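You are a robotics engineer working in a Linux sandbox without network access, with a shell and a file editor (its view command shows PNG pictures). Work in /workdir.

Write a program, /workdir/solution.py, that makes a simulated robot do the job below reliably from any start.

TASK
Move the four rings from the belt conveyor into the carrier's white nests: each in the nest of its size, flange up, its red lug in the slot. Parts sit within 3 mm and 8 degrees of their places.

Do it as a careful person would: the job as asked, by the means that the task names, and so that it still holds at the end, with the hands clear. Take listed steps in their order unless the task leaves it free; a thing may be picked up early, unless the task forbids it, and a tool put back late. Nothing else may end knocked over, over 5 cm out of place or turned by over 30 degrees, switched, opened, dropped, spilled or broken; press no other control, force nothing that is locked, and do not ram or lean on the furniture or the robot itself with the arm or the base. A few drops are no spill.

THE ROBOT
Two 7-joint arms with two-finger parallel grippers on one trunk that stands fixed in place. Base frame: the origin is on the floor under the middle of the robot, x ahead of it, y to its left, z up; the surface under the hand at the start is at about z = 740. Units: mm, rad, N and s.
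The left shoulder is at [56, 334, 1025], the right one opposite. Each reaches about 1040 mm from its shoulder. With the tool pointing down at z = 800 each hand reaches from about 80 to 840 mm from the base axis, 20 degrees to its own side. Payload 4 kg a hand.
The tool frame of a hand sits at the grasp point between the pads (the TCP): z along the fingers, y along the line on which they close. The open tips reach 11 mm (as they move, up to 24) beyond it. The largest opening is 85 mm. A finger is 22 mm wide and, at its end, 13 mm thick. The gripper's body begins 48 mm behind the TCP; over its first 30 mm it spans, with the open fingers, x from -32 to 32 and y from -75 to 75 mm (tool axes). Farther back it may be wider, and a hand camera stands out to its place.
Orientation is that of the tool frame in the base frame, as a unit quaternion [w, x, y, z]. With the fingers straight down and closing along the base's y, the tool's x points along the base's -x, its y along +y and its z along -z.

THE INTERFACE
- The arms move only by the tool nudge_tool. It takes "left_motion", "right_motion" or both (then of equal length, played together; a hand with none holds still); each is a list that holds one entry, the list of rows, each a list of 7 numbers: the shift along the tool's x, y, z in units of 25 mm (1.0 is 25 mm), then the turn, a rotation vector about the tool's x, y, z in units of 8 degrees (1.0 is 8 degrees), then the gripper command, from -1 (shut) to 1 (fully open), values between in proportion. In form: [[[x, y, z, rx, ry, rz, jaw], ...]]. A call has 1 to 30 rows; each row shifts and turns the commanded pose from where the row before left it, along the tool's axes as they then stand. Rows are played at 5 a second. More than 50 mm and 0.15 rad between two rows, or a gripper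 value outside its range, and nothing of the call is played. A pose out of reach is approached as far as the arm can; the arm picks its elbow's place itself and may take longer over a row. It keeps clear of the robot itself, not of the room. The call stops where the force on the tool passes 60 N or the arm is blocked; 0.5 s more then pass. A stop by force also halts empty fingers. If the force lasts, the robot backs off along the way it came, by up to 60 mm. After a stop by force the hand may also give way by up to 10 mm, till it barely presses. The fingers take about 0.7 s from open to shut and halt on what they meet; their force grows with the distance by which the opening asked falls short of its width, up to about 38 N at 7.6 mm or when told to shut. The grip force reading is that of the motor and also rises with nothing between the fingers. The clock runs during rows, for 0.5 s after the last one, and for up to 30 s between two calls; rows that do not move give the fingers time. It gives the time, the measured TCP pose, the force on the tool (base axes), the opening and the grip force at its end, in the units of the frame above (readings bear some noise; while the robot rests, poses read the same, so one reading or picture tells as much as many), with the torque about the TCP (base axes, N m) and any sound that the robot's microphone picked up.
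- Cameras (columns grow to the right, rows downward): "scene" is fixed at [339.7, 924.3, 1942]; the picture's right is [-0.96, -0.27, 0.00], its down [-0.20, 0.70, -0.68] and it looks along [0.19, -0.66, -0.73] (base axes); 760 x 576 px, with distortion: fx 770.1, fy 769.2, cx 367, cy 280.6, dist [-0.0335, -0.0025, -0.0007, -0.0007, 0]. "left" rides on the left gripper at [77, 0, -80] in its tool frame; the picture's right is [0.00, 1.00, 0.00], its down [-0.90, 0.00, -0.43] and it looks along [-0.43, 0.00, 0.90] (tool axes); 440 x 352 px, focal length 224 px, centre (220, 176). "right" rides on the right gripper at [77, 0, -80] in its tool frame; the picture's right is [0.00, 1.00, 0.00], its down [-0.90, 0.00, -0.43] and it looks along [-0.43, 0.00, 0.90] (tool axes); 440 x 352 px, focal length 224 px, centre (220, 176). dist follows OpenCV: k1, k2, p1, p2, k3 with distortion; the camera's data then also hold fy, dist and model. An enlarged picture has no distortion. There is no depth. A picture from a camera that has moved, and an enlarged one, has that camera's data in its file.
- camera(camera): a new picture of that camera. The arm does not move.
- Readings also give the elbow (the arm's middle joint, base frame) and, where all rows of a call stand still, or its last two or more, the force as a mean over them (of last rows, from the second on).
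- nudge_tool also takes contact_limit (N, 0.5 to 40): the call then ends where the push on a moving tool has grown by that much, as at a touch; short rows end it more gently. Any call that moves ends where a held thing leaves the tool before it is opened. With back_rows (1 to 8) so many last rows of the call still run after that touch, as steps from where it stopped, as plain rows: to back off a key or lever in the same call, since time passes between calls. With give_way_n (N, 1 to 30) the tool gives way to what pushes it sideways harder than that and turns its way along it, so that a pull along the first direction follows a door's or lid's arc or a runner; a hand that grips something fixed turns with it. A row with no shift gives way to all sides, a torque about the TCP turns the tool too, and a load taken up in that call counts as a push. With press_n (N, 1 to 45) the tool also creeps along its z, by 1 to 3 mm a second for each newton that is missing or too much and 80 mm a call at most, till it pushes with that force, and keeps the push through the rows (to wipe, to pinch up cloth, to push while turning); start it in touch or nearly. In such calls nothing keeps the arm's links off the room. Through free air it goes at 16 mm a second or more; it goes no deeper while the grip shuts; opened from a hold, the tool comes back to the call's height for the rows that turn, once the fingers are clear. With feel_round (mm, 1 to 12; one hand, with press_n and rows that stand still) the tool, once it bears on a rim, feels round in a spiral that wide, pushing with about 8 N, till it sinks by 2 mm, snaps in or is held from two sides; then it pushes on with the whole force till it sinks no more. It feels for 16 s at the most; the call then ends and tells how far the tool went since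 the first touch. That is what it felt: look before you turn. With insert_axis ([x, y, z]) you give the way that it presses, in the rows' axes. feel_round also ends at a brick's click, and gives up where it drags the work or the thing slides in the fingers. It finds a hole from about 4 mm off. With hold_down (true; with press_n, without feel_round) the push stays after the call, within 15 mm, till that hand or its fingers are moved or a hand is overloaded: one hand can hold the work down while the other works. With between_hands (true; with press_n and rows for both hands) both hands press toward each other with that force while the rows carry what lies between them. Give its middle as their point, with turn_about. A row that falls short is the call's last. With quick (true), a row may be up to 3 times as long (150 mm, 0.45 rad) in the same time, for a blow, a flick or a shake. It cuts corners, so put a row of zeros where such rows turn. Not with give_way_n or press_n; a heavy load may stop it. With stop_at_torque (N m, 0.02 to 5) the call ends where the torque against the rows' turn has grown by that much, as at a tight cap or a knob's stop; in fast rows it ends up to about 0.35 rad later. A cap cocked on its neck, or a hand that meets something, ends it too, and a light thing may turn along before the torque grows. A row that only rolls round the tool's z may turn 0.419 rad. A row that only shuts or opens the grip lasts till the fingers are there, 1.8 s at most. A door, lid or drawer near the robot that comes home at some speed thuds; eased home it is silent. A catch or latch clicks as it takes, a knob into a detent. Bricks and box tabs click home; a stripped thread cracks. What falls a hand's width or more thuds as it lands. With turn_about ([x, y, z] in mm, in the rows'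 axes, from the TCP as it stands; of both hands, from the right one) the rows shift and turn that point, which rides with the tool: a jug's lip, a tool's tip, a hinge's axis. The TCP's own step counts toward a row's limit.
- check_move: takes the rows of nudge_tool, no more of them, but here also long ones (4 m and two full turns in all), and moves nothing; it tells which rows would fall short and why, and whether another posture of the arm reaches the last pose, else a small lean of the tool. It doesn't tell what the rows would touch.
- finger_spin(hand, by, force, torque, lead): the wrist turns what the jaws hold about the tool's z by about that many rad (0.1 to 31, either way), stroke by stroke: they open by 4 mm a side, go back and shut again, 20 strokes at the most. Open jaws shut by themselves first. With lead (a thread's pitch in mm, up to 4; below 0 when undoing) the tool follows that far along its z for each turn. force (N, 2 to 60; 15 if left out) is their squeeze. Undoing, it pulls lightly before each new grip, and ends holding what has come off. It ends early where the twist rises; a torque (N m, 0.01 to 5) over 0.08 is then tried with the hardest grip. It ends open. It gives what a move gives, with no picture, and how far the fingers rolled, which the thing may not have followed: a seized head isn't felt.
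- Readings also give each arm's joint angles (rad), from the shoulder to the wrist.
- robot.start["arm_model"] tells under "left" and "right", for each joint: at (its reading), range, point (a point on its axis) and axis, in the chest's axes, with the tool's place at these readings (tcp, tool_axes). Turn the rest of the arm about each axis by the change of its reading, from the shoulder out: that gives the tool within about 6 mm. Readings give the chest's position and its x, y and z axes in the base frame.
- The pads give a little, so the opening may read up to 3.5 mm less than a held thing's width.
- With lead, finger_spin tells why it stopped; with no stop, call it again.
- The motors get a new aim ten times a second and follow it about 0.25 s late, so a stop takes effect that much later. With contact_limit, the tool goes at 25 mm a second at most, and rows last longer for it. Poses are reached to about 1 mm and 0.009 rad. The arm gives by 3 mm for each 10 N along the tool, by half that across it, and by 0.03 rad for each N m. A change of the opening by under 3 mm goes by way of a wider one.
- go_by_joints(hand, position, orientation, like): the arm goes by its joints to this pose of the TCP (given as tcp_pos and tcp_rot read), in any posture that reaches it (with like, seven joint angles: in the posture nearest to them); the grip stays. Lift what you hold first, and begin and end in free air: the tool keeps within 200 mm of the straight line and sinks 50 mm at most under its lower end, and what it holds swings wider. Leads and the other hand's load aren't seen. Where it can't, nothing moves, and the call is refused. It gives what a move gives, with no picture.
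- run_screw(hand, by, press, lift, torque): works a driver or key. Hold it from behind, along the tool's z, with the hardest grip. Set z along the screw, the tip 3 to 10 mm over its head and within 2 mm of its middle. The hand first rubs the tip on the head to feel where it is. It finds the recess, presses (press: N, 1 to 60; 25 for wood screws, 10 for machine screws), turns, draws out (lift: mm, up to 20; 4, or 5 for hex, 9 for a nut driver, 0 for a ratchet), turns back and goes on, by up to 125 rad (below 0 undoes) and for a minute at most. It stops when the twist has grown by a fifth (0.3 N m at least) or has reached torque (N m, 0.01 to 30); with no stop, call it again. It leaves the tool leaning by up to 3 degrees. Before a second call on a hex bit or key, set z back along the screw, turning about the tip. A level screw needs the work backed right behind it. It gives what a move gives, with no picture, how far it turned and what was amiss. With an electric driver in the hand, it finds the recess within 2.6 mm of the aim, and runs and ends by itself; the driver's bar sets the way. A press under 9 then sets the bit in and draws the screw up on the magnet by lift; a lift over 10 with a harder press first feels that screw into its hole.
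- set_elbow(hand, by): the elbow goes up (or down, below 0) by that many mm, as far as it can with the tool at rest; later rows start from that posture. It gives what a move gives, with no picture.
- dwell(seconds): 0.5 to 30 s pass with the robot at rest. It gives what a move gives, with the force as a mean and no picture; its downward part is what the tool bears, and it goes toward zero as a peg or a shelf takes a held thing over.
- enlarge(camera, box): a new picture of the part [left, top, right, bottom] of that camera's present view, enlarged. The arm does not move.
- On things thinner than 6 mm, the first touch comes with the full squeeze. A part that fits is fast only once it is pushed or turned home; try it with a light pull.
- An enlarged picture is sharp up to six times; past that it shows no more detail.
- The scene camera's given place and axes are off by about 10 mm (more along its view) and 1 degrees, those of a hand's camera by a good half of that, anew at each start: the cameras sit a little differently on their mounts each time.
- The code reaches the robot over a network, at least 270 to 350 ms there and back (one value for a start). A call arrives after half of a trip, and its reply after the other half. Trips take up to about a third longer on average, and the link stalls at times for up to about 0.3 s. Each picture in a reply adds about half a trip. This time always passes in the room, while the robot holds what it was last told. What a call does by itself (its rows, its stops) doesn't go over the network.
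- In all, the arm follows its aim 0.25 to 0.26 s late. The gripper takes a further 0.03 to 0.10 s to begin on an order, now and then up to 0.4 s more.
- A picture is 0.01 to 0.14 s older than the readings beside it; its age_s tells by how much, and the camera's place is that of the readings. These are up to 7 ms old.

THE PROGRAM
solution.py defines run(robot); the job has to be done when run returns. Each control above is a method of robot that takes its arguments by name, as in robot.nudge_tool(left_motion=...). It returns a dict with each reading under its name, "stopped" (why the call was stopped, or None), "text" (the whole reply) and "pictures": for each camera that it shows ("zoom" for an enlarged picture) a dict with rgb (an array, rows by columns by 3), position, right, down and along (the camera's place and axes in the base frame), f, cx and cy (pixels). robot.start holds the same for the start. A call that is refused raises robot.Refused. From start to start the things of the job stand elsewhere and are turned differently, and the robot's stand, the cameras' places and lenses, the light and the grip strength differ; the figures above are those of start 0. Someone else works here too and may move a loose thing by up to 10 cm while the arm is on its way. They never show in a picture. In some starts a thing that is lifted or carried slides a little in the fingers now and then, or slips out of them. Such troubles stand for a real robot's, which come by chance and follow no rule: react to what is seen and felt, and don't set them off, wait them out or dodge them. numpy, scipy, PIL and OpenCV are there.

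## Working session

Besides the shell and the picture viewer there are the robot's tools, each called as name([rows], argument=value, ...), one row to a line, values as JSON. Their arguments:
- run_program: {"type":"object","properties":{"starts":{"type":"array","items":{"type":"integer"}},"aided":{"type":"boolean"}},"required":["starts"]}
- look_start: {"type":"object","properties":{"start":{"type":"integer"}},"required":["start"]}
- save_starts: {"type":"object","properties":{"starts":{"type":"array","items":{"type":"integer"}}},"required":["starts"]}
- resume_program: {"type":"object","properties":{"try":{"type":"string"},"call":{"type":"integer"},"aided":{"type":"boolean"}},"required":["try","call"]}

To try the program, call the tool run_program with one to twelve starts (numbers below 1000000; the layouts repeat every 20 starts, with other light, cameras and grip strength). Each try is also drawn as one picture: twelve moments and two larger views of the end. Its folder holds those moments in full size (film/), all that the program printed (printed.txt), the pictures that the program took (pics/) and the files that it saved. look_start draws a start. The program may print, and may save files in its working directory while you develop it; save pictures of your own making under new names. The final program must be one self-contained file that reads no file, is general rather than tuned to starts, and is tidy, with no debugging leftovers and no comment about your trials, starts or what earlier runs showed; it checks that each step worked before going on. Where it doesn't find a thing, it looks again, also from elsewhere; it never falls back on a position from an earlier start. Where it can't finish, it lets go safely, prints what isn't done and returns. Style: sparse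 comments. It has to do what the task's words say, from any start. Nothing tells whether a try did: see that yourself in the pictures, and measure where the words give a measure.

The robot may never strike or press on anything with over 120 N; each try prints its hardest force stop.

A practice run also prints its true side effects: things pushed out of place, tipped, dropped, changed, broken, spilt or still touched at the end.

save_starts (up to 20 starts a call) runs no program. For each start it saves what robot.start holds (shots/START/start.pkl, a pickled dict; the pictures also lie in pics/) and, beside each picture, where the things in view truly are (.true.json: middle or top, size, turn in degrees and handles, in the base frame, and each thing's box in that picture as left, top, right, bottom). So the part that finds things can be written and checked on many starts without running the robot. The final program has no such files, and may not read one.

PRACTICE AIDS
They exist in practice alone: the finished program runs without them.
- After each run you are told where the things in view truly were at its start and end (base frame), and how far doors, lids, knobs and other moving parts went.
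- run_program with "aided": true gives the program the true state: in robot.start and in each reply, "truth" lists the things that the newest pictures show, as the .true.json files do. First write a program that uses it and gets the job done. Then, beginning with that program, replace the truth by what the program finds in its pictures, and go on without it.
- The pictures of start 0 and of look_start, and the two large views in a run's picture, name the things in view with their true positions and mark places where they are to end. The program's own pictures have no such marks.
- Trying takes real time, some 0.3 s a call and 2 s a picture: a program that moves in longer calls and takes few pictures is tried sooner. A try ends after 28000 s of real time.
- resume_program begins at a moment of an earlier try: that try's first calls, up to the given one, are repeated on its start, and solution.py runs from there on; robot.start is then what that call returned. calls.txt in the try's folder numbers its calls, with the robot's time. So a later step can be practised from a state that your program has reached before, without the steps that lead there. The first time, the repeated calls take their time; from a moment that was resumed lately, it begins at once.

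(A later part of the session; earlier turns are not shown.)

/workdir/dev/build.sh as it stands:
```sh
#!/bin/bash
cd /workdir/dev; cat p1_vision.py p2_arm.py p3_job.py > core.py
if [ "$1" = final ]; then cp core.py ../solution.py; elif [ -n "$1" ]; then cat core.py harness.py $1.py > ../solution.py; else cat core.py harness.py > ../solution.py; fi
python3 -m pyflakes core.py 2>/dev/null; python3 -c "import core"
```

```bash
cd /workdir/dev && cat p3_job.py
```

```text
# ---------------------------------------------------------------- the job

Plan = namedtuple("Plan", "arm grip tool")

# Where a held ring may go, the best first: into its nest, or onto a free spot at one of these tilts.
SEAT, STAND, LIE = (), (0, 12 * DEG), (84 * DEG, 100 * DEG)
# The quality needed of a fit that stands alone, that bears out an earlier one, and that the fingers partly hide.
CLEAR, LIKELY, FAINT = 0.74, 0.55, 0.33
TRIES = 30


class Job:
    def __init__(self, robot):
        self.troubles = Setback, robot.Refused
        self.arms = [Arm(robot, side) for side in ("left", "right")]
        self.nests, self.rings, self.last_seen = {}, {}, {}
        self.belt, self.belt_half, self.barrier = None, None, None
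        self.spurned, self.tries = [], [0] * 4
        self.astray = False  # whether the carrier may have moved since it was last seen
        self.checked = False  # whether the nests were looked over since a ring was last let go
        self.chance = np.random.default_rng(0)

    def use(self, arm):
        """One arm works while the other waits at its side."""
        for other in self.arms:
            if other is not arm:
                other.park()
        self.arm = arm
        return arm

    def nearest_arm(self, place):
        return min(self.arms, key=lambda arm: np.linalg.norm(arm.shoulder[:2] - place[:2]))

    def look_down(self, place, height=BELT + 260, arm=None):
        """Bring a hand's camera above place, or as near as it gets with place in view, and take a picture."""
        arm, options = self.use(arm or self.nearest_arm(place)), []
        outward = unit((place - arm.shoulder) * [1, 1, 0])
        for lean, offset in itertools.product((30, 20, 10, 0), range(-300, 161, 20)):
            attitude = DOWN @ turn(y=lean * DEG)
            camera = np.r_[place[:2], height] + offset * outward
            pose = shift(*(camera - apply(attitude, MOUNT[:3, 3]))) @ attitude
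            askew = unit(apply(inv(pose @ MOUNT), np.r_[place[:2], BELT - 20]))[1] + 0.1
            options.append((arm.strain(pose) + abs(offset) / 8 + 25 * abs(askew), pose))
        arm.opening = OPEN
        arm.travel(min(options, key=lambda option: option[0])[1])
        return arm.look()

    def look_near(self, place, height):
        """Look down at place, past the conveyor's side if it lies low, and never twice from the same spot."""
        x, y, z = apply(inv(self.belt), place) + self.chance.uniform(-12, 12, 3) * [1, 1, 0]
        return self.look_down(apply(self.belt, [min(x - 20, -75) if z < 0 and x < 0 else x - 20, y, 0]), height)

    @staticmethod
    def sweep(near):
        """Camera places that cover the table within reach, the nearest first."""
        places = corners((380, 520, 660), (-450, -150, 150, 450), [BELT])
        return sorted(places, key=lambda place: np.linalg.norm((place[:2] - near[:2]) * [2, 1]))

    # ---- what is where

    @property
    def carrier(self):
        """The carrier's frame: y along the row of nests, x away from the robot."""
        places = np.array([pose[:2, 3] for pose in self.nests.values()])
        across = np.linalg.svd(places - places.mean(0))[2][1]
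        return upright(*places.mean(0), PLATE, np.arctan(across[1] / across[0]))

    def seat(self, size):
        return self.nests[size] @ shift(z=RING_HEIGHT - NEST_HEIGHT)

    def seated(self, size):
        if size not in self.rings:
            return False
        seat, pose = self.seat(size), self.rings[size]
        return apart(seat, pose) < 7 and abs(pose[2, 3] - seat[2, 3]) < 5 and angle_between(seat, pose) < 7 * DEG

    def blocked(self, size):
        return self.terrain(size).ground(self.nests[size][:3, 3], RINGS[size].radius + 4) > NEST_TOP + 1

    def terrain(self, without, rings=True):
        """Everything on the table but one ring, or but all rings."""
        length = self.belt_half + 15
        boxes = [((0, 0, 0), (59, length)), ((-48, 0, 3), (11, length)), ((50, 0, 3), (11, length))]
        if self.barrier is not None:
            y, end = self.barrier, np.sign(self.barrier)
            boxes += [((0, y + 34.5 * end, 22), (60, 7)), ((-46, y, 25), (7, 12)), ((52, y, 30), (11, 13)),
                      ((90, y - 50 * end, 12), (30, 80))]
        if without not in self.rings or apply(inv(self.belt), self.rings[without][:3, 3])[0] < 60:
            behind = ((105, 45), (130, 96), (160, 165), (200, 300))  # room left for what stands behind the belt
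            boxes += [((x + 100, 0, z), (100, length)) for x, z in behind]
        blocks = [Block(self.belt @ shift(*top), half) for top, half in boxes] + [Block(self.carrier, (55, 210))]
        blocks += [Block(pose, radius=NESTS[size].radius, hole=NESTS[size].bore) for size, pose in self.nests.items()]
        for size, pose in self.rings.items():
            blocks += ring_blocks(size, pose) if rings and size != without else []
        if self.astray:
            blocks.append(Block(self.carrier @ shift(z=RING_HEIGHT), (155, 310)))
        return Terrain(blocks)

    def note(self, size, pose):
        for other, place in list(self.rings.items()):
            if np.linalg.norm(apply(place, MIDDLE) - apply(pose, MIDDLE)) < 25:
                self.forget(other)
        self.rings[size] = pose

    def forget(self, size):
        self.last_seen[size] = self.rings.pop(size)[:3, 3]

    def explain(self, view, without):
        for size, pose in self.nests.items():
            view.explain(NESTS[size], pose)
        for size, pose in self.rings.items():
            if size != without:
                view.explain(RINGS[size], pose)
        return view

    def close_up(self, size, middle, *places):
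        """An enlarged view of a ring at middle, and of these places. The conveyor may hide part of the ring."""
        view = self.explain(self.arm.zoom([middle, *places], RINGS[size].radius + 20), size)
        (x, y, z), eye = apply(inv(self.belt), [middle, view.eye])
        if x < -59 and z < -15:
            view.cover(apply(self.belt, corners((-59, -10), (y - 60, y + 60), [3])))
        elif eye[0] < -59 < x and eye[2] < 20:
            view.cover(apply(self.belt, corners([-59], (y + eye[1]) / 2 + [-60, 60], (-40, 5))))
        return view

    # ---- finding things

    def find_nests(self):
        first = [arm.view_of(arm.lens) for arm in self.arms]
        glimpses = []
        for count, view in enumerate(itertools.chain(first, map(self.look_down, self.sweep(np.array([500, 0]))))):
            glimpses += spot_nests(view)
            self.nests = rank_nests(glimpses)
            if count > 0 and self.nests:
                return
        raise Setback("the carrier's four nests weren't found")

    def calibrate_camera(self, arm):
        self.use(arm)
        looks = []
        for height in (150, 180, 130, 165):
            sense = np.sign(arm.wrist_roll) or 1
            for roll in (125, 15, -95):
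                arm.travel(arm.rolled(self.carrier[:3, 3] + [0, 25 * arm.outward, height], sense * roll * DEG))
                view = arm.look()
                looks.append((view, spot_nests(view)))
            nests = rank_nests([glimpse for _, glimpses in looks for glimpse in glimpses])
            sightings = [(view, fit_nests(view, glimpses, nests)) for view, glimpses in looks[-6:]]
            sightings = [(view, fits) for view, fits in sightings if len(fits) > 1]
            result = calibrate(sightings, nests) if len(sightings) > 1 else None
            if result and len(result[1]) == 4:
                arm.mount, self.nests = arm.mount @ result[0], result[1]
                return
        raise Setback(f"the {arm.side} camera's views of the nests don't agree")

    def empty_nests(self, wanted):
        """{size: pose} for the empty nests that show whole, each from a close look; wanted of them if possible."""
        found, middle = {}, self.carrier[:3, 3]
        for place in [middle] + self.sweep(middle):
            view = self.look_down(place)
            for glimpse, (size, nest) in itertools.product(spot_nests(view), enumerate(NESTS)):
                whole = view.shows(view.project(apply(glimpse.pose, 1.2 * nest.points))).all()
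                if whole and size not in found and abs(glimpse.midway - nest.midway) < 1.5:
                    fit = fit_nest(self.arm.zoom(glimpse.pose[:3, 3], 50), nest, [glimpse.pose])
                    if fit.quality > CLEAR:
                        found[size] = upright(*fit.pose[:2, 3], NEST_TOP, yaw_of(fit.pose))
            if len(found) >= wanted:
                break
        return found

    def take_in(self, view):
        """Note the rings that stand on the belt, with a close look at each that is new or has moved."""
        def on_belt(place, within):
            return self.belt is None or abs(apply(inv(self.belt), place)[0]) < within

        for cap in cap_spots(view):
            known = [view.project(apply(pose, RINGS[size].cap)) for size, pose in self.rings.items()]
            if on_belt(cap, 75) and all(np.linalg.norm(view.project(cap) - k) > 8 * view.scale(cap) for k in known):
                for size, fit in spot_rings(self.arm.zoom(cap, 60)).items():
                    if on_belt(fit.pose[:3, 3], 45):
                        self.note(size, upright(*fit.pose[:2, 3], BELT + RING_HEIGHT, yaw_of(fit.pose)))

    def survey(self):
        """Find the carrier, true up both cameras on it, and find the conveyor and the rings."""
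        self.find_nests()
        views = []
        for arm in self.arms:
            self.calibrate_camera(arm)
            for y in (110, 330):
                views.append(self.look_down(apply(self.carrier, [100, y * arm.outward, 0]), arm=arm))
                self.take_in(views[-1])
        self.nests.update(self.empty_nests(4))
        for place in self.sweep(np.array([700, 0])):
            found = spot_belt(views, self.carrier)
            if found:
                self.belt, self.belt_half = found
                self.barrier = spot_barrier(views, self.belt)
                return
            views.append(self.look_down(place))
        raise Setback("the conveyor wasn't found")

    def follow_carrier(self):
        """Find the carrier again by its empty nests. If it has moved, so has all that lies on it."""
        self.astray, carrier = False, self.carrier
        seen = self.empty_nests(1)
        if not seen:
            raise Setback("no empty nest is to be seen")
        move = move_between([self.nests[size] for size in seen], list(seen.values()))
        self.nests = {size: seen.get(size, move @ pose) for size, pose in self.nests.items()}
        for size, pose in self.rings.items():
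            if (abs(apply(inv(carrier) @ pose, MIDDLE)[:2]) < (55, 210)).all():
                self.rings[size] = move @ pose

    def examine(self, size, middle, guess=None):
        """The best Fit, in a close-up, of a ring that rests near middle in any attitude; or None."""
        view = self.close_up(size, middle)
        terrain, slack = self.terrain(size), 4 + np.linalg.norm(middle - view.eye) / 40
        fit = locate(view, size, middle, lambda pose: terrain.bears(apply(pose, ring_points(size)[:-4]), slack), guess)
        return fit and fit._replace(pose=level(view, size, fit.pose))

    def confirm(self, size, guess):
        """Note a ring that is at or near guess, or else forget it. Returns whether it is there."""
        fit = self.examine(size, apply(guess, MIDDLE), guess)
        if fit and fit.quality > (LIKELY if alike(fit.pose, guess) else CLEAR):
            self.note(size, fit.pose)
        elif size in self.rings:
            self.forget(size)
        return size in self.rings

    def hunt(self, view, size, near):
        """The best Fit of a ring in any attitude among the likeliest places in a wide picture, or None."""
        terrain = self.terrain(size)
        spots = apply(self.belt, corners(np.arange(-320, 110, 60), np.arange(-600, 601, 60), [0]))
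        spots = np.vstack([spots] + [pose[:3, 3] for pose in self.rings.values()])
        spots[:, 2] = terrain.ground(spots) + 21
        spots = spots[view.shows(view.project(spots)) & (np.linalg.norm(spots - view.eye, axis=1) < 400)]
        self.explain(view, size)
        found = [(merit, apply(pose, MIDDLE)) for spot in spots for merit, pose in scan(view, size, spot, 33)]
        found.sort(key=lambda item: np.linalg.norm(item[1][:2] - near[:2]) / 4000 - item[0])
        fits, tried = [], []
        for merit, middle in found:
            if merit > 0.2 and len(tried) < 5 and all(np.linalg.norm(middle - other) > 20 for other in tried):
                tried.append(middle)
                fits += filter(None, [self.examine(size, middle)])
                if fits and fits[-1].quality > CLEAR:
                    return fits[-1]
        return max(fits, key=merit_of, default=None)

    def search(self, size):
        """Look for a ring where it was last seen, then all over the table."""
        near = self.last_seen.get(size, self.belt[:3, 3])
        beside = apply(self.belt, [-60, apply(inv(self.belt), near)[1], -50])
        for place in [beside, near] + self.sweep(near):
            view = self.look_near(place, BELT + 240)
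            self.take_in(view)
            for other, pose in list(self.rings.items()):
                shown = view.shows(view.project(apply(pose, ring_points(other)))).all()
                if place is beside and other != size and shown and np.linalg.norm(pose[:2, 3] - near[:2]) < 150:
                    self.confirm(other, pose)
            fit = None if size in self.rings else self.hunt(view, size, near)
            if fit and fit.quality > CLEAR:
                self.note(size, fit.pose)
            elif fit and fit.quality > LIKELY - 0.05:
                self.look_near(fit.pose[:3, 3], BELT + 160)
                self.confirm(size, fit.pose)
            if size in self.rings:
                return
        self.tries[size] += TRIES // 3
        raise Setback("it isn't to be seen")

    @staticmethod
    def see_held(view, size, hold):
        """The pose of a ring between the fingers, where it may have slid or pivoted; None if unclear."""
        def between(pose):
            middle = apply(inv(view.tool) @ pose, MIDDLE)
            skew = (inv(view.tool) @ pose)[1, 2] - inv(hold)[1, 2]
            return abs(middle[1]) < 11 and np.linalg.norm(middle) < 50 and abs(skew) < 0.45

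        expected = view.tool @ inv(hold)
        fit = fit_ring(view, RINGS[size], expected)
        if fit.quality < 0.8:
            moved = [view.tool @ shift(x, 0, z) @ turn(y=angle * DEG) @ inv(hold)
                     for x in (-6, 0, 6) for z in range(0, 21, 4) for angle in range(-90, 91, 10)]
            fit = max(fit, best_fit(view, RINGS[size], moved, LOOSE, 12), key=merit_of)
        fit = locate(view, size, apply(fit.pose, MIDDLE), between, fit.pose)
        return fit.pose if fit and fit.quality > (FAINT if alike(fit.pose, expected) else LIKELY) else None
< truncated lines 290-340 >
...         lifts = (terrain.ground(swept, 10) + margin - swept[..., 2]).max(1)
            steps = np.arange(len(poses))
            poses[:, 2, 3] += (lifts - 20 * np.maximum(abs(steps - steps[:, None]) - 1, 0)).max(1)
            carried, posture = apply_each(poses, ring), arm.posture(poses)
            fall = carried[..., 2].min(1) - floors.ground(carried.mean(1))
            over_rings = terrain.ground(carried).max(1) > floors.ground(carried).max(1)
            over_open_table = floors.ground(carried.mean(1), 28) == TABLE
            cost = (1 + (fall / 25) ** 2 + 6 * over_rings + 10 * over_open_table).sum()
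            if posture.spare.min() > 10 and posture.bend.min() > 8 * DEG and abs(posture.twist).max() < 130 * DEG:
                options.append((cost, list(poses), shift(z=lifts[-1]) @ end))
        if not options:
            return None
        _, poses, last = min(options, key=lambda option: option[0])
        return glide(start, poses[0], 12) + poses[1:] + glide(poses[-1], last, 12)

    def way(self, size, hold, start, stages):
        """The best stage that the arm can reach with this hold: the stage, the tool's goal and the route."""
        arm, terrain = self.arm, self.terrain(size)
        for stage in stages:
            for _, goal in itertools.islice(self.destinations(arm, size, hold, start, stage, terrain), 0, 24, 3):
                route = self.route(arm, size, hold, start, goal, terrain)
                if route and arm.can_follow([start] + route + [goal]):
                    return stage, goal, route
        raise Setback("there is no place to take it to with this grip")

    def plan(self, size):
        """The arm and the grip that take the ring farthest toward its nest; None if no grip reaches it."""
        terrain, grips = self.terrain(size), grips_of(size)
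        holds = np.array([grip.hold for grip in grips])
        tools = self.rings[size] @ holds
        costs = np.array([arm.strain(tools) + arm.strain(shift(z=50) @ tools) / 2 for arm in self.arms])
        costs += np.array([grip.cost for grip in grips]) + 20 * abs(tools[:, 2, 1])
        middle = apply(self.rings[size], MIDDLE)
        sights = middle + np.array([0.25, 0.4, 0.55])[:, None, None] * ((tools @ MOUNT)[:, :3, 3] - middle)
        costs += 10 * (terrain.ground(sights, 5) > sights[..., 2]).any(0)
        for arm, row in zip(self.arms, costs):
            row -= 4 * ((apart(tools, arm.pose) < 15) & (angle_between(tools, arm.pose) < 12 * DEG))
            for tool in [tool for other, tool in self.spurned if other is arm]:
                row += 25 * ((apart(tools, tool) < 15) & (angle_between(tools, tool) < 20 * DEG))
        for needed, stage in itertools.product((2, 0.2), (SEAT, STAND, LIE)):
            lean = np.min([abs(tilt_of(holds @ DOWN) - tilt) for tilt in stage or [0]], 0) / DEG
            allowed = lean < (33 if stage == SEAT else 73)
            least = costs + np.where(allowed, lean / 6 + np.maximum(lean - 45, 0) / 4, np.inf)
            rated = []
            for a, g in zip(*np.unravel_index(np.argsort(least, None), least.shape)):
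                if least[a, g] == np.inf or len(rated) >= (40 if stage == SEAT else 25):
                    break
                arm, grip = self.arms[a], grips[g]
                room = terrain.clearance(apply(tools[g], hand_points(grip.width, grip.opening)))
                if room <= needed:
                    continue
                cost, goal = next(self.destinations(arm, size, grip.hold, tools[g], stage, terrain), (None, None))
                if goal is not None:
                    rated.append((costs[a, g] + cost + 2 * max(0, 6 - room), Plan(arm, grip, tools[g]), goal))
            for _, plan, goal in sorted(rated, key=lambda item: item[0]):
                if self.route(plan.arm, size, plan.grip.hold, plan.tool, goal, terrain):
                    return plan
        return None

    # ---- handling

    def above(self, size, plan, gap):
        """The plan's tool pose, raised till the finger tips are gap above the ring."""
        top = apply(self.rings[size], ring_points(size))[:, 2].max()
        return shift(z=top + gap - (plan.tool @ shift(z=tip_reach(plan.grip.opening)))[2, 3]) @ plan.tool

    def push(self, size):
        """Push a ring toward more room with the shut finger tips."""
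        terrain, middle = self.terrain(size), apply(self.rings[size], MIDDLE)
        points, arm, options = apply(self.rings[size], ring_points(size)), self.nearest_arm(middle), []
        ways = [apply(turn(z=angle), [1, 0, 0]) for angle in np.arange(0, 360, 30) * DEG]
        for way, side, aside in itertools.product(ways, (0, np.pi), (0, -10, 10)):
            start = middle - way * (((middle - points) @ way).max() + 15) + np.cross(way, [0, 0, aside])
            yaw = np.arctan2(way[1], way[0]) + side
            tools = np.array([upright(*start + way * step, yaw) @ DOWN for step in (0, 15, 30)])
            swept, moved = apply_each(tools, hand_points(0.0)), points + 25 * way
            tools[:, 2, 3] += max((terrain.ground(swept, 4) + 3 - swept[..., 2]).max(), tip_reach(0) - 8)
            bite = points[:, 2].max() - tools[0, 2, 3] + tip_reach(0)
            crowd = (terrain.ground(middle + 25 * way + 40 * np.array(ways)) > middle[2] - 8).mean()
            if bite > 4 and (moved[:, 2] - terrain.ground(moved, -3)).min() > -5 and arm.strain(tools).max() < np.inf:
                options.append((30 * crowd + (abs(aside) - bite) / 3 + self.chance.uniform(0, 5), tools))
        self.forget(size)
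        if not options:
            raise Setback("the fingers can't get at it")
        first, _, last = min(options, key=lambda option: option[0])[1]
        self.use(arm).opening = 0
        arm.travel(shift(z=40) @ first)
        if not arm.line(first, pace=4, contact_limit=5):
            arm.line(last, pace=3, contact_limit=8)
        arm.line(shift(z=40) @ arm.pose, pace=10)

    def approach(self, size):
        """Bring a hand over the ring and look again. Returns the plan, or None if there is nothing to grip."""
        plan = self.plan(size)
        for _ in range(6):
            if plan is None or len(self.spurned) > 4:
                self.spurned = []
                return self.push(size)
            self.spurned.append((plan.arm, plan.tool))
            self.use(plan.arm).opening = plan.grip.opening
            self.arm.travel(self.above(size, plan, 24))
            self.take_in(self.arm.look())
            if size not in self.rings or not self.confirm(size, self.rings[size]):
                raise Setback("it is no longer where it was")
            self.spurned.pop()
            if self.seated(size):
                return None
            plan = self.plan(size)
            if plan and plan.arm is self.arm and apart(plan.tool, self.arm.pose) < 12 \
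                    and angle_between(plan.tool, self.arm.pose) < 17 * DEG:
                self.spurned.append((plan.arm, plan.tool))
                self.way(size, plan.grip.hold, plan.tool, (SEAT, STAND, LIE))
                return plan
        raise Setback("it keeps moving")

    def pick(self, size, plan):
        arm, grip = plan.arm, plan.grip
        arm.opening = grip.opening
        arm.line(self.above(size, plan, 10), pace=10)
        if arm.line(plan.tool, pace=4, contact_limit=6):
            raise Setback("the fingers met something on their way down")
        middle = apply(self.rings[size], MIDDLE)
        seen = self.see_held(self.close_up(size, middle), size, inv(self.rings[size]) @ arm.pose)
        if seen is None and len(self.spurned) > 1:  # plain from above, but hidden from here: go by feel
            seen = self.rings[size]
        if seen is None or np.linalg.norm(apply(seen, MIDDLE) - middle) > 8:
            raise Setback("it isn't between the fingers")
        error = apply(seen, MIDDLE) - apply(arm.pose @ inv(grip.hold), MIDDLE)
        if np.hypot(*error[:2]) > 1.5:
            arm.line(shift(*error[:2]) @ arm.pose, contact_limit=6)
        arm.set_opening(0)
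        if not -4.5 < arm.width - grip.width < 7:
            arm.set_opening(grip.opening)
            raise Setback("the fingers didn't close on it")
        arm.hold = inv(seen) @ arm.pose
        self.forget(size)
        arm.line(shift(z=16) @ arm.pose, pace=6)
        depth = apply(inv(arm.hold), MIDDLE)[2]
        self.gauge(size)
        self.spurned = []
        if apply(inv(arm.hold), MIDDLE)[2] > depth + 7:
            arm.hold = None
            raise Setback("it slides in the fingers")

    def gauge(self, size, *places):
        """See how the ring sits in the fingers now, in a picture that also shows these places."""
        arm = self.arm
        for _ in range(2):
            view = self.close_up(size, apply(arm.pose @ inv(arm.hold), MIDDLE), *places)
            held = self.see_held(view, size, arm.hold)
            if held is not None:
                arm.hold = inv(held) @ view.tool
                return view
            arm.line(shift(z=15) @ arm.pose, pace=6)
        raise Setback("it can't be made out between the fingers")

    def doubt(self, why):
        """A Setback that calls for a new look at the carrier."""
        self.astray = True
        return Setback(why)

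    def sight(self, size):
        """Gauge the held ring and find its nest in the same picture. Returns the nest's pose."""
        view = self.gauge(size, self.nests[size][:3, 3])
        view.cover(apply(view.tool @ inv(self.arm.hold), ring_points(size) * [1.06, 1.06, 1.03]))
        guesses = [self.nests[size] @ shift(x, y) for x, y in itertools.product((-3, 0, 3), repeat=2)]
        nest = best_fit(view, NESTS[size], guesses, (3, 3, 1.5, 0.005, 0.005, 0.02))
        if nest.quality < FAINT or apart(nest.pose, self.nests[size]) > 6:
            raise self.doubt("its nest isn't to be seen")
        return nest.pose

    def insert(self, size):
        arm, foot = self.arm, shift(z=-RING_HEIGHT)
        for _ in range(3):
            for _ in range(4):
                nest = self.sight(size)
                error = step_between(nest @ shift(z=5), arm.pose @ inv(arm.hold) @ foot)
                if np.hypot(*error[:2]) < 0.7 and abs(error[2]) < 4 and np.linalg.norm(error[3:]) < 1.5 * DEG:
                    break
                poised = nest @ shift(z=RING_HEIGHT + 5) @ arm.hold
                if tilt_of(poised @ DOWN) > 38 * DEG or arm.line(poised, pace=5, contact_limit=8):
                    raise Setback("it can't be brought square over its nest")
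            arm.line(nest @ shift(z=RING_HEIGHT - NEST_HEIGHT - 2) @ arm.hold, pace=2.5, contact_limit=14)
            self.gauge(size)
            reached = inv(nest) @ arm.pose @ inv(arm.hold) @ foot
            if reached[2, 3] < 4.5 - NEST_HEIGHT and tilt_of(reached) < 5 * DEG:
                return
            arm.line(shift(z=8 - reached[2, 3]) @ arm.pose, pace=6)
        raise self.doubt("it doesn't go into its nest")

    def let_go(self):
        arm, self.checked = self.arm, False
        arm.set_opening(max(arm.width + 14, 30))
        arm.line(shift(z=50) @ arm.pose, pace=12)

    def deliver(self, size, stages):
        """Put the held ring into its nest or, failing that, down where it can be gripped anew."""
        arm = self.arm
        for last in (False, True):
            stage, goal, route = self.way(size, arm.hold, arm.pose, stages)
            if arm.follow(route, contact_limit=5):
                arm.line(shift(z=20) @ arm.pose, pace=6)
                raise self.doubt("it caught on something")
            if stage == SEAT:
                self.insert(size)
                break
            if last:
                arm.line(shift(z=-6) @ goal, pace=3, contact_limit=5)
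            else:
                self.gauge(size)
        pose = arm.pose @ inv(arm.hold)
        self.last_seen[size] = pose[:3, 3]
        self.let_go()
        if not self.confirm(size, pose):
            raise Setback("it isn't where it was put down")

    def shed(self, size):
        """Lower whatever is left between the shut fingers till it touches, and let go."""
        arm = self.arm
        arm.hold, self.last_seen[size] = None, arm.pose[:3, 3]
        arm.follow([arm.pose] * 2)
        if arm.width > 2:
            arm.line(at_height(arm.pose, TABLE + 20), pace=4, contact_limit=5)
        else:
            arm.line(shift(z=15) @ arm.pose, pace=8)
        self.let_go()

    @contextlib.contextmanager
    def attempt(self, subject):
        try:
            yield
        except self.troubles as trouble:
            print(f"{subject}: {trouble}")

    def advance(self, size):
        """Take a ring one step toward its nest. The hand is empty afterwards, however that went."""
        subject = f"{NAMES[size]} ring"
        self.tries[size] += 1
        with self.attempt(subject):
            if size not in self.rings:
                self.search(size)
            elif plan := self.approach(size):
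                self.pick(size, plan)
                self.deliver(size, (SEAT, STAND, LIE))
        if self.arm.hold is not None:
            with self.attempt(subject):
                self.gauge(size)
                self.deliver(size, (STAND, LIE))
        for _ in range(2):
            if self.arm.opening == 0:
                with self.attempt(subject):
                    self.shed(size)
        if self.astray:
            self.tries[size] += 2
            with self.attempt("carrier"):
                self.follow_carrier()

    def check(self):
        """A last look at the loaded nests, two at a time."""
        sizes = sorted(self.nests, key=lambda size: self.nests[size][1, 3])
        for pair in (sizes[:2], sizes[2:]):
            self.look_down(np.mean([self.nests[size][:3, 3] for size in pair], 0) - [25, 0, 0], BELT + 170)
            for size in filter(self.seated, pair):
                self.confirm(size, self.seat(size))
        self.checked = True

    def waiting(self):
        return [size for size in range(4) if not self.seated(size) and self.tries[size] < TRIES]

    def rank(self, size):
        """Rings go in order of size, but missing ones are found first, and stubborn or blocked ones wait."""
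        return 3 * self.tries[size] // TRIES, size in self.rings, self.blocked(size), size

    def work(self):
        with self.attempt("stopped"):
            self.survey()
            while self.waiting():
                self.advance(min(self.waiting(), key=self.rank))
                if not self.waiting() and not self.checked:
                    with self.attempt("last look"):
                        self.check()
        with self.attempt("moving clear"):
            self.arm.travel(at_height(self.arm.pose, BELT + 220))
        left = [NAMES[size] for size in range(4) if not self.seated(size)]
        print(f"Not in their nests: {', '.join(left)}." if left else "All four rings are in their nests.")


def run(robot):
    Job(robot).work()
```

```bash
cd /workdir/dev && cat shove.py drop.py; sed -n 286,345p p3_job.py; ./build.sh final && cp ../solution.py final_v7.py; awk 'length>120' ../solution.py | wc -l; ls /workdir /workdir/tries 2>/dev/null | tail -30
```

```text
# ---- practice only: misplace the carrier in the program's memory once, as if it had been moved
_rng2 = np.random.default_rng(int(time.time() * 1000) % 100000)
_when = [int(_rng2.integers(0, 4))]
_advance = Job.advance
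def _shoving(self, size):
    if _when and sum(map(self.seated, range(4))) == _when[0]:
        _when.pop()
        c = self.carrier
        d = _rng2.choice([6, 10, 20, 50, 100]); a = _rng2.uniform(0, 2 * np.pi)
        dx, dy = np.clip(d * np.cos(a), -100, 25), d * np.sin(a)
        move = c @ upright(dx, dy, 0, _rng2.uniform(-1, 1) * min(d / 4, 12) * DEG) @ inv(c)
        for s in [s for s in range(4) if self.seated(s)]: self.rings[s] = move @ self.rings[s]
        print('TEST SHOVE', size, round(dx), round(dy), round(yaw_of(move) / DEG, 1))
        _log('true nests', _f(self.nests))
        self.nests = {s: move @ p for s, p in self.nests.items()}
    r = _advance(self, size)
    _log('nests', _f(self.nests))
    return r
Job.advance = _shoving


# ---- practice only: let go of each ring once somewhere on its way
_dropped = set()
_rng = np.random.default_rng(int(time.time() * 1000) % 100000)
_deliver = Job.deliver
def _dropping(self, size, stages):
    arm = self.arm
    if size in _dropped: return _deliver(self, size, stages)
    _dropped.add(size)
    stage, goal, route = self.way(size, arm.hold, arm.pose, stages)
    if len(route) < 5: return _deliver(self, size, stages)
    n = int(_rng.integers(3, len(route)))
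    if n > 20: arm.follow(route[:n - 10]); route = route[n - 10:]; n = 10
    rows = arm.rows(route[:n + 3])
    for r in rows[arm.side + '_motion'][0][n - 1:]: r[6] = 2 * (arm.width + 12) / 85 - 1
    arm.read(arm.robot.nudge_tool(**rows), 1)
    arm.hold = None
    arm.line(shift(z=30) @ arm.pose) if False else None
    arm.set_opening(min(arm.width, 80)); arm.line(shift(z=40) @ arm.pose)
    self.last_seen[size] = arm.pose[:3, 3] - [0, 0, 40]
    raise Setback("TEST DROP")
Job.deliver = _dropping
                     for x in (-6, 0, 6) for z in range(0, 21, 4) for angle in range(-90, 91, 10)]
            fit = max(fit, best_fit(view, RINGS[size], moved, LOOSE, 12), key=merit_of)
        fit = locate(view, size, apply(fit.pose, MIDDLE), between, fit.pose)
        return fit.pose if fit and fit.quality > (FAINT if alike(fit.pose, expected) else LIKELY) else None

    # ---- planning

    def free_spots(self, size, terrain):
        """Level places with room round them, on the belt and on the table beyond the carrier's ends."""
        along = np.arange(70 - self.belt_half, self.belt_half - 70, 40)
        spots = np.vstack([apply(self.belt, corners([0], along, [0])),
                           apply(at_height(self.carrier, TABLE), corners([10], (-300, -265, 265, 300), [0]))])
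        return spots[terrain.ground(spots, RINGS[size].radius + 24) < spots[:, 2] + 4]

    def destinations(self, arm, size, hold, start, stage, terrain):
        """(cost, tool pose) for each way to put the held ring down at this stage, the cheapest first."""
        if stage == SEAT and self.blocked(size):
            return
        if stage == SEAT:
            tools = (self.seat(size) @ hold)[None]
            costs = np.where(tilt_of(tools @ DOWN) < 33 * DEG, arm.strain(shift(z=50) @ tools) / 2, np.inf)
        else:
            hinge, angle = unit(np.cross(hold[2, :3], [0, 0, -1])), tilt_of(hold @ DOWN)
            stands = np.array([upright(*spot, yaw * DEG) for spot in self.free_spots(size, terrain)
                               for yaw in range(0, 360, 20)]).reshape(-1, 4, 4)
            tools, costs = [], []
            for extra, tilt in enumerate(stage):
                attitude = DOWN @ turn(*hinge * (angle - tilt))
                points = apply(attitude @ inv(hold), ring_points(size))
                tools.append(stands @ shift(*-points[:, :2].mean(0), -points[:, 2].min()) @ attitude)
                rings = tools[-1] @ inv(hold)
                awkward = 6 * np.maximum(rings[:, 0, 2], 0) if stage == LIE else apart(rings, self.nests[size]) / 60
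                journey = apart(rings, start) / 40 + abs(stands[:, 2, 3] + 30 - start[2, 3]) / 20
                costs.append(4 * extra + awkward + journey)
            tools, costs = np.concatenate(tools), np.concatenate(costs)
        costs = costs + arm.strain(tools) - 4 * np.minimum(tools[:, 2, 0], 0)
        costs += abs(arm.posture(tools).roll - arm.posture(start).roll) / 2
        hand = hand_points(2 * RINGS[size].radius, 2 * RINGS[size].radius + 12)
        for i in np.argsort(costs)[:60]:
            room = terrain.clearance(apply(shift(z=3) @ tools[i], hand)) if costs[i] < np.inf else 0
            if room > (2.5 if stage == SEAT else 8):
                yield costs[i] + 2 * max(0, 6 - room), tools[i]

    def route(self, arm, size, hold, start, goal, terrain):
        """Tool poses that carry a ring to just above goal, low and round other rings; None if out of reach."""
        ring, floors = apply(inv(hold), ring_points(size)), self.terrain(size, rings=False)
        points = np.vstack([ring, hand_points(2 * RINGS[size].radius)])
        margin = 18 if max(tilt_of(start @ inv(hold)), tilt_of(goal @ inv(hold))) < 25 * DEG else 24
        swing, end = arm.swing(start, goal), at_height(goal, start[2, 3])
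        (xa, ya, z), (xb, yb, _) = apply(inv(self.carrier), [start[:3, 3], end[:3, 3]])
        options = []
        for via in [[]] + [apply(self.carrier, [[xa, y, z], [xb, y, z]]) for y in np.linspace(ya, yb, 5)]:
            poses = np.array([start] + glide(start, end, 15, swing, via))
            swept = apply_each(poses, points)
            lifts = (terrain.ground(swept, 10) + margin - swept[..., 2]).max(1)
            steps = np.arange(len(poses))
            poses[:, 2, 3] += (lifts - 20 * np.maximum(abs(steps - steps[:, None]) - 1, 0)).max(1)
            carried, posture = apply_each(poses, ring), arm.posture(poses)
            fall = carried[..., 2].min(1) - floors.ground(carried.mean(1))
            over_rings = terrain.ground(carried).max(1) > floors.ground(carried).max(1)
0
/workdir:
dev
pics
runs
shots
solution.py
start0
```

```bash
cd /workdir/dev && cat p2_arm.py
```

```text
def calibrate(sightings, nests):
    """Adjust the camera's mount and the nests to edges seen from several turns of the wrist.

    sightings is a list of (view, {size: Fit}). Returns the mount's correction and the nests.
    """
    sizes = sorted({size for _, fits in sightings for size in fits})
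    spread = np.r_[4, 4, 7, 0.008, 0.008, 0.008, np.tile([20, 20, 0.3], len(sizes)),
                   np.tile([0.9, 0.9, 0.9, 0.002, 0.002, 0.002], len(sightings))]

    def unpack(x):
        x = x * spread
        moves = x[6:6 + 3 * len(sizes)].reshape(-1, 3)
        placed = {size: upright(*(nests[size][:2, 3] + move[:2]), NEST_TOP, yaw_of(nests[size]) + move[2])
                  for size, move in zip(sizes, moves)}
        return step_pose(x[:6]), placed, x[6 + 3 * len(sizes):].reshape(-1, 6)

    def errors(x):
        correction, placed, slips = unpack(x)
        out = [x]
        for (view, fits), slip in zip(sightings, slips):
            camera = view.tool @ step_pose(slip) @ inv(view.tool) @ view.pose @ correction
            for size, fit in fits.items():
                pixels = view.project(apply(placed[size], fit.points), camera)
                out.append(((pixels - fit.pixels) * fit.normals).sum(1) / 0.7)
        return np.concatenate(out)

    result = least_squares(errors, np.zeros(len(spread)))
    if np.sqrt(np.mean(result.fun ** 2)) > 0.9 or abs(result.x).max() > 4.5:
        return None
    return unpack(result.x)[:2]


# ---------------------------------------------------------------- arms

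class Setback(Exception):
    """A step didn't work out."""


OPEN = 85.0
HEADROOM = BELT + RING_HEIGHT + 20
ELBOW_UP = [-0.6, 0.4, 0.0, 1.7, 0.0, 1.2, 0.5]

Posture = namedtuple("Posture", "spare twist bend roll")


def heading(tool):
    return yaw_of(tool @ DOWN)


def lean_of(tool):
    return Rotation.from_matrix((tool @ DOWN @ turn(z=-heading(tool)))[:3, :3]).as_rotvec()


def glide(a, b, pace, swing=None, via=(), loaded=True):
    """Tool poses from a to b, at most pace mm apart, turning by swing about the vertical.

    A loaded tool's lean swings along, which keeps the load level.
    """
    swing = wrap(heading(b) - heading(a)) if swing is None else swing
    way, lean, along = np.array([a[:3, 3], *via, b[:3, 3]]), lean_of(a), swing * loaded
    run = np.r_[0, np.cumsum(np.linalg.norm(np.diff(way, axis=0), axis=1) + 1e-6)]
    change = apply(turn(z=-along), lean_of(b)) - lean
    count = int(np.ceil(max(run[-1] / pace, (abs(swing) + np.linalg.norm(change)) / 0.14, 1)))
    return [upright(*(np.interp(t * run[-1], run, w) for w in way.T), t * along) @ turn(*(lean + t * change))
            @ turn(z=heading(a) + t * (swing - along)) @ DOWN for t in np.arange(1, count + 1) / count]


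@functools.lru_cache(maxsize=None)
def hand_points(*widths):
    """Points on the outside of the fingers, the hand, its camera and the wrist, in the tool frame."""
    points = [corners((-32, 0, 32), np.linspace(-75, 75, 7), [-48]),
              corners((60, 80, 100), (-16, 16), (-74, -112)), corners((-58,), (-20, 20), (-80, -125)),
              corners((55, 85), (-48, 0, 48), (-140,)), corners((-45, 0, 45), (-45, 45), (-130, -220, -310))]
    for width, side in itertools.product(widths, (-1, 1)):
        half, tip = width / 2, tip_reach(width)
        points.append(corners(np.linspace(-11, 11, 5), side * (half + np.array([0, 6.5, 13])), [tip]))
        points.append(corners((-11, 0, 11), side * (half + np.array([0, 13])), (tip - 8, tip - 16)))
        points.append(corners((-13, 0, 13), [side * (half + 18)], [tip - 25]))
        points.append(corners((-17, 0, 17), [side * (half + 30)], [tip - 42]))
    return np.vstack(points)


class Arm:
    def __init__(self, robot, side):
        self.robot, self.side = robot, side
        model = robot.start["arm_model"][side]
        joints = np.array(model["point"])
        self.shoulder = joints[1] + robot.start["chest position"]
        self.upper, self.fore = np.linalg.norm(joints[3] - joints[1]), np.linalg.norm(joints[5] - joints[3])
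        self.hand = np.linalg.norm(model["tcp"] - joints[5])
        self.roll_sense = -np.sign(np.dot(model["axis"][6], model["tool_axes"][2]))
        self.outward = np.sign(self.shoulder[1])
        self.lens, self.mount = robot.start["pictures"][side], MOUNT
        self.rest = self.rolled(self.shoulder + [340, 250 * self.outward, -40], -0.5 * self.outward)
        self.opening, self.tangled = OPEN, False
        self.hold = None  # the tool's pose in the frame of the ring that it holds
        self.pose = np.eye(4)
        self.read(robot.start, trust=1)

    def read(self, reply, trust):
        pose = shift(*reply[self.side + "_tcp_pos"])
        pose[:3, :3] = Rotation.from_quat(np.roll(reply[self.side + "_tcp_rot"], -1)).as_matrix()
        self.width = reply[self.side + "_width"]
        self.joints = reply[self.side + "_joint angles"]
        self.wrist_roll = self.roll_sense * self.joints[6]
        self.blend(pose, trust)

    def blend(self, reading, trust):
        """Readings are noisy, so they only pull at the reckoned pose, unless that is plainly off."""
        step = step_between(self.pose, reading)
        lost = np.linalg.norm(step[:3]) > 7 or np.linalg.norm(step[3:]) > 0.03
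        self.pose = reading if lost else self.pose @ step_pose(trust * step)

    def posture(self, poses):
        """With the elbow up: the reach to spare and the wrist's three angles."""
        tool = poses[..., :3, 2]
        span = poses[..., :3, 3] - self.hand * tool - self.shoulder
        length, line = np.linalg.norm(span, axis=-1, keepdims=True), unit(span)
        up = unit([0, 0, 1] - line[..., 2:] * line)
        foot = (self.upper ** 2 - self.fore ** 2 + length ** 2) / (2 * length)
        forearm = unit(span - foot * line - np.sqrt(np.maximum(self.upper ** 2 - foot ** 2, 0)) * up)
        side = np.cross(up, line)
        x, y, z = np.einsum("...i,...ij->j...", forearm, poses[..., :3, :3])
        return Posture(np.minimum(self.upper + self.fore - length, length - 265)[..., 0],
                       np.arctan2((tool * side).sum(-1), (tool * np.cross(side, forearm)).sum(-1)),
                       np.arccos(np.clip(z, -1, 1)), np.arctan2(y, x))

    def strain(self, poses):
        """A cost for each pose that grows toward the arm's limits and is inf beyond them."""
        spare, *angles = self.posture(poses)
        twist, bend, roll, lean = abs(np.array([*angles, np.pi - tilt_of(poses)])) / DEG
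        over = np.maximum([(45 - spare) / 6, (roll - 135) / 8, (bend - 100) / 3, (25 - bend) / 3, (lean - 45) / 4], 0)
        fits = (spare > 12) & (twist < 115) & (bend > 8) & (bend < 114) & (roll < 162) & (lean < 73)
        return np.where(fits, over.sum(0) + lean / 6, np.inf)

    def swing(self, a, b, roll=0.0):
        """The turn from a to b that keeps the wrist's roll inside its range."""
        rolls = np.unwrap(self.posture(np.array([a] + glide(a, b, 60, loaded=False))).roll)
        end = roll + wrap(rolls[0] - roll) + rolls[-1] - rolls[0]
        return wrap(heading(b) - heading(a)) + wrap(end) - end

    def rolled(self, place, roll):
        """The tool pointing down at place, with the wrist at this roll."""
        return upright(*place, np.arctan2(*(place - self.shoulder)[1::-1]) + roll) @ DOWN

    def rows(self, poses):
        steps = [step_between(a, b) for a, b in zip([self.pose] + poses, poses)]
        jaw = float(np.clip(2 * self.opening / OPEN - 1, -1, 1))
        return {self.side + "_motion": [[[*(s[:3] / 25).tolist(), *(s[3:] / (8 * DEG)).tolist(), jaw]
                                         for s in steps]]}

    def can_follow(self, poses):
        thinned = poses[::-1][::1 + len(poses) // 30][::-1]
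        return "fall short" not in self.robot.check_move(**self.rows(thinned))["text"]

    def follow(self, poses, **options):
        """Move through the poses. Returns whether a touch ended the move."""
        lags = 0
        while poses:
            part, poses = poses[:30], poses[30:]
            reply = self.robot.nudge_tool(**self.rows(part), **options)
            stopped, beyond = reply["stopped"] or "", any("out of reach" in key for key in reply)
            self.pose = part[-1]
            self.read(reply, trust=1 if stopped or beyond else 0.35)
            if self.hold is not None and ("left the tool" in stopped or self.width < 20):
                self.hold = None
                raise Setback("it slipped out of the fingers")
            if stopped and "left the tool" not in stopped:
                if options:
                    return True
                raise Setback(f"the {self.side} hand met something")
            misses = [np.linalg.norm(step_between(self.pose, pose) * [1, 1, 1, 150, 150, 150]) for pose in part]
            if misses[-1] > 8:
                lags += 1
                if lags > 2:
                    self.tangled = True
                    raise Setback(f"the {self.side} hand doesn't get there")
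                nearest = int(np.argmin(misses))
                poses = glide(self.pose, part[nearest], 15) + part[nearest + 1:] + poses
        return False

    def line(self, goal, pace=20.0, **options):
        return self.follow(glide(self.pose, goal, pace), **options)

    def awkward(self):
        """Whether the shoulder or the wrist is flipped or wound up."""
        swivel, lift, upper_roll, _, fore_roll, bend, _ = self.joints
        return (lift < 0 and abs(swivel) > 1.5) or abs(upper_roll) > 2.0 or abs(fore_roll) > 2.4 or bend < 0

    def untangle(self):
        """Bring the joints back to their usual posture, high up at the arm's side."""
        with contextlib.suppress(Setback):
            self.line(at_height(self.pose, max(self.pose[2, 3], self.rest[2, 3])), pace=25)
            self.line(shift(*(self.rest - self.pose)[:3, 3]) @ self.pose, pace=40)
        self.tangled = False
        orientation = np.roll(Rotation.from_matrix(self.rest[:3, :3]).as_quat(), 1)
        with contextlib.suppress(self.robot.Refused):
            self.read(self.robot.go_by_joints(hand=self.side, position=self.rest[:3, 3].tolist(),
                                              orientation=orientation.tolist(), like=ELBOW_UP), trust=1)

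    def travel(self, goal):
        """Go to goal with the empty hand, above all that stands on the belt and the carrier."""
        if self.tangled or self.awkward():
            self.untangle()
        cruise = HEADROOM - min((hand_points(30.0) @ pose[2, :3]).min() for pose in (self.pose, goal))
        start, end = (at_height(pose, max(pose[2, 3], cruise)) for pose in (self.pose, goal))
        poses = glide(self.pose, start, 25) if self.pose[2, 3] < cruise - 3 else []
        poses += glide(start, end, 40, self.swing(start, end, self.wrist_roll), loaded=False)
        self.follow(poses + (glide(end, goal, 20) if goal[2, 3] < cruise - 1 else []))

    def park(self):
        if apart(self.pose, self.rest) > 20:
            self.travel(self.rest)

    def set_opening(self, opening):
        self.opening, self.hold = opening, None
        self.follow([self.pose] * 2)

    def view_of(self, picture):
        camera = shift(*picture["position"])
        axes = np.array([picture["right"], picture["down"], picture["along"]]).T
        camera[:3, :3] = Rotation.from_matrix(axes).as_matrix()
        self.blend(camera @ inv(MOUNT), 0.3)
        return View(picture, self.pose, self.mount, self.width)

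    def look(self):
        return self.view_of(self.robot.camera(camera=self.side)["pictures"][self.side])

    def zoom(self, places, radius):
        """An enlarged view that holds a ball of this radius round each place."""
        local = apply(inv(self.pose @ self.mount), np.atleast_2d(places))
        depth = np.maximum(local[:, 2:], 40)
        pixels = self.lens["f"] * local[:, :2] / depth + [self.lens["cx"], self.lens["cy"]]
        margin = self.lens["f"] * radius / depth * np.sqrt(1 + (local[:, :2] / depth) ** 2)
        low, high = (pixels - margin).min(0), (pixels + margin).max(0)
        frame = np.array(np.shape(self.lens["rgb"])[1::-1])
        half = frame * np.clip(((high - low) / frame).max(), 1 / 5, 1) / 2
        middle = np.clip((low + high) / 2, half, frame - half)
        box = [int(round(v)) for v in (*(middle - half), *(middle + half))]
        return self.view_of(self.robot.enlarge(camera=self.side, box=box)["pictures"]["zoom"])


# ---------------------------------------------------------------- grips and obstacles

Grip = namedtuple("Grip", "cost hold width opening")
Block = namedtuple("Block", "top half radius hole", defaults=((0, 0), 0, 0))


@functools.lru_cache(maxsize=None)
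def grips_of(size):
    """Grips across the flange, the body or the foot, and from end to end. hold: the tool in the ring's frame."""
    ring, grips = RINGS[size], []
    leans = [*range(-30, 31, 6), *range(42, 115, 12), *range(-42, -115, -12)]
    kinds = [(abs(lean) / 40, -FLANGE / 2, turn(y=lean * DEG), ring.radius) for lean in leans]
    kinds += [(3, -20, turn(y=side * lean * DEG), ring.body) for lean in range(66, 115, 12) for side in (-1, 1)]
    kinds += [(2, 2 - RING_HEIGHT, turn(y=lean * DEG), ring.body) for lean in range(72, 289, 12)]
    kinds += [(3, -RING_HEIGHT / 2, turn(x=side * np.pi / 2), RING_HEIGHT / 2) for side in (-1, 1)]
    for angle, (cost, z, attitude, half) in itertools.product(np.arange(-180, 180, 15) * DEG, kinds):
        across = abs(attitude[1, 1]) > 0.5
        lug = across * max(ring.lug * abs(np.sin(angle)) + ring.lug_half * abs(np.cos(angle)) - half, 0)
        cost += across * (3 * abs(np.sin(angle)) + 5 * (np.cos(angle) < 0) + 8 * (abs(np.sin(angle)) > 0.8))
        pivot = upright(0, 0, z, angle) @ DOWN @ attitude
        for depth, gap in itertools.product((17, 13, 8, 4) + (() if across else (-2, -8)), (8, 4)):
            grips.append(Grip(cost + (17 - depth) * 0.8 + (8 - gap) / 2, pivot @ shift(z=depth - tip_reach(2 * half)),
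                              2 * half, round(2 * (half + lug + gap))))
    return grips


@functools.lru_cache(maxsize=None)
def ring_points(size):
    """Points round a ring's body and flange and on its lug, in its frame."""
    ring, a = RINGS[size], np.arange(0, 360, 15) * DEG
    rims = [np.c_[r * np.cos(a), r * np.sin(a), np.full(len(a), z)] for r, z in (
        (ring.body, -RING_HEIGHT), (ring.body, -RING_HEIGHT / 2), (ring.radius, -FLANGE), (ring.radius, 0))]
    return np.vstack(rims + [corners([ring.lug], (-ring.lug_half, ring.lug_half), (0, -RING_HEIGHT))])


def ring_blocks(size, pose):
    ring, points = RINGS[size], apply(pose, ring_points(size))
    if tilt_of(pose) < 5 * DEG:
        return [Block(pose, radius=ring.radius), Block(pose @ shift(x=ring.radius), (3.5, 3.5))]
    frame = upright(0, 0, points[:, 2].max(), np.arctan2(pose[1, 2], pose[0, 2]))
    low, high = (f(apply(inv(frame), points)[:, :2], axis=0) for f in (np.min, np.max))
    return [Block(frame @ shift(*(low + high) / 2), (high - low) / 2 - 8, 8)]


class Terrain:
    """What stands on the table, as upright boxes with rounded corners and perhaps a round hole."""

    def __init__(self, blocks):
        tops, self.half, self.radius, self.hole = map(np.array, zip(*blocks))
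        self.middle, self.top = tops[:, 0, 3] + 1j * tops[:, 1, 3], tops[:, 2, 3]
        self.facing = np.exp(-1j * yaw_of(tops))

    def beside(self, points):
        """The level distance of each point from each block; below zero inside it."""
        local = (points[..., :1] + 1j * points[..., 1:2] - self.middle) * self.facing
        x, y = abs(local.real) - self.half[:, 0], abs(local.imag) - self.half[:, 1]
        outside = np.hypot(np.maximum(x, 0), np.maximum(y, 0)) + np.minimum(np.maximum(x, y), 0) - self.radius
        return np.where(self.hole > 0, np.maximum(outside, self.hole - abs(local)), outside)

    def ground(self, points, margin=0.0):
        """The greatest height within margin of each point."""
        return np.where(self.beside(points) < margin, self.top, TABLE).max(-1)

    def clearance(self, points):
        gaps = np.hypot(np.maximum(self.beside(points), 0), np.maximum(points[..., 2:] - self.top, 0))
        return min(gaps.min(), points[..., 2].min() - TABLE)

    def bears(self, points, slack):
        """Whether a body with these points neither floats nor sinks in by more than slack."""
        return ((points[:, 2] - self.ground(points, -0.7 * slack)).min() > -slack
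                and (points[:, 2] - self.ground(points, 4)).min() < slack)
```

run_program(starts=[712,722,721])

```text
start 712: the program ran to its end; ended at 338 s after 133 calls; force stops 0; side effects: none; picture: runs/041_start712/film.png
truly, at the start (base frame, mm): smallest lugged ring middle [639.0, -289.0, 817.0], turned -154.0 degrees; small lugged ring middle [601.0, 119.0, 817.0], turned 25.0 degrees; large lugged ring middle [626.0, -195.0, 817.0], turned -18.0 degrees; largest lugged ring middle [633.0, -79.0, 818.0], turned 25.0 degrees; nest carrier middle [455.0, -100.0, 751.0], turned -90.0 degrees; leaflet middle [823.0, 103.0, 873.0], turned -100.0 degrees
truly, at the end (base frame, mm): smallest lugged ring middle [456.0, -50.0, 769.0], turned 1.0 degrees; small lugged ring middle [456.0, -249.0, 769.0], turned 91.0 degrees; large lugged ring middle [455.0, 48.0, 769.0], turned -90.0 degrees; largest lugged ring middle [453.0, -150.0, 769.0], turned -180.0 degrees; nest carrier middle [455.0, -100.0, 751.0], turned -90.0 degrees
All four rings are in their nests.

start 722: the program ran to its end; ended at 358 s after 152 calls; force stops 0; side effects: none; picture: runs/041_start722/film.png
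truly, at the start (base frame, mm): smallest lugged ring middle [630.0, -444.0, 817.0], turned 95.0 degrees; small lugged ring middle [606.0, 223.0, 817.0], turned -151.0 degrees; large lugged ring middle [632.0, -363.0, 817.0], turned 135.0 degrees; largest lugged ring middle [619.0, -166.0, 817.0], turned 27.0 degrees; nest carrier middle [455.0, -100.0, 751.0], turned -90.0 degrees
truly, at the end (base frame, mm): smallest lugged ring middle [456.0, -49.0, 769.0], turned 0.0 degrees; small lugged ring middle [456.0, -249.0, 769.0], turned 90.0 degrees; large lugged ring middle [455.0, 49.0, 769.0], turned -90.0 degrees; largest lugged ring middle [454.0, -150.0, 769.0], turned 180.0 degrees; nest carrier middle [455.0, -100.0, 751.0], turned -90.0 degrees
largest ring: it slides in the fingers
All four rings are in their nests.

start 721: the program ran to its end; ended at 1326 s after 511 calls; force stops 0; side effects: none; picture: runs/041_start721/film.png
truly, at the start (base frame, mm): smallest lugged ring middle [558.0, 91.0, 817.0], turned -27.0 degrees; small lugged ring middle [556.0, 428.0, 817.0], turned 41.0 degrees; large lugged ring middle [559.0, -39.0, 817.0], turned -70.0 degrees; largest lugged ring middle [570.0, 191.0, 817.0], turned -91.0 degrees; nest carrier middle [405.0, 100.0, 751.0], turned -90.0 degrees; leaflet middle [764.0, 230.0, 873.0], turned -95.0 degrees
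truly, at the end (base frame, mm): smallest lugged ring middle [406.0, 150.0, 769.0], turned 1.0 degrees; small lugged ring middle [406.0, -48.0, 769.0], turned 91.0 degrees; large lugged ring middle [405.0, 248.0, 769.0], turned -90.0 degrees; largest lugged ring middle [403.0, 49.0, 769.0], turned 180.0 degrees; nest carrier middle [405.0, 100.0, 751.0], turned -90.0 degrees
small ring: it slipped out of the fingers
small ring: it isn't where it was put down
small ring: it slipped out of the fingers
small ring: it is no longer where it was
small ring: it is no longer where it was
large ring: its nest isn't to be seen
large ring: its nest isn't to be seen
large ring: it slipped out of the fingers
largest ring: it slipped out of the fingers
small ring: it is no longer where it was
small ring: it is no longer where it was
small ring: it slipped out of the fingers
All four rings are in their nests.
```

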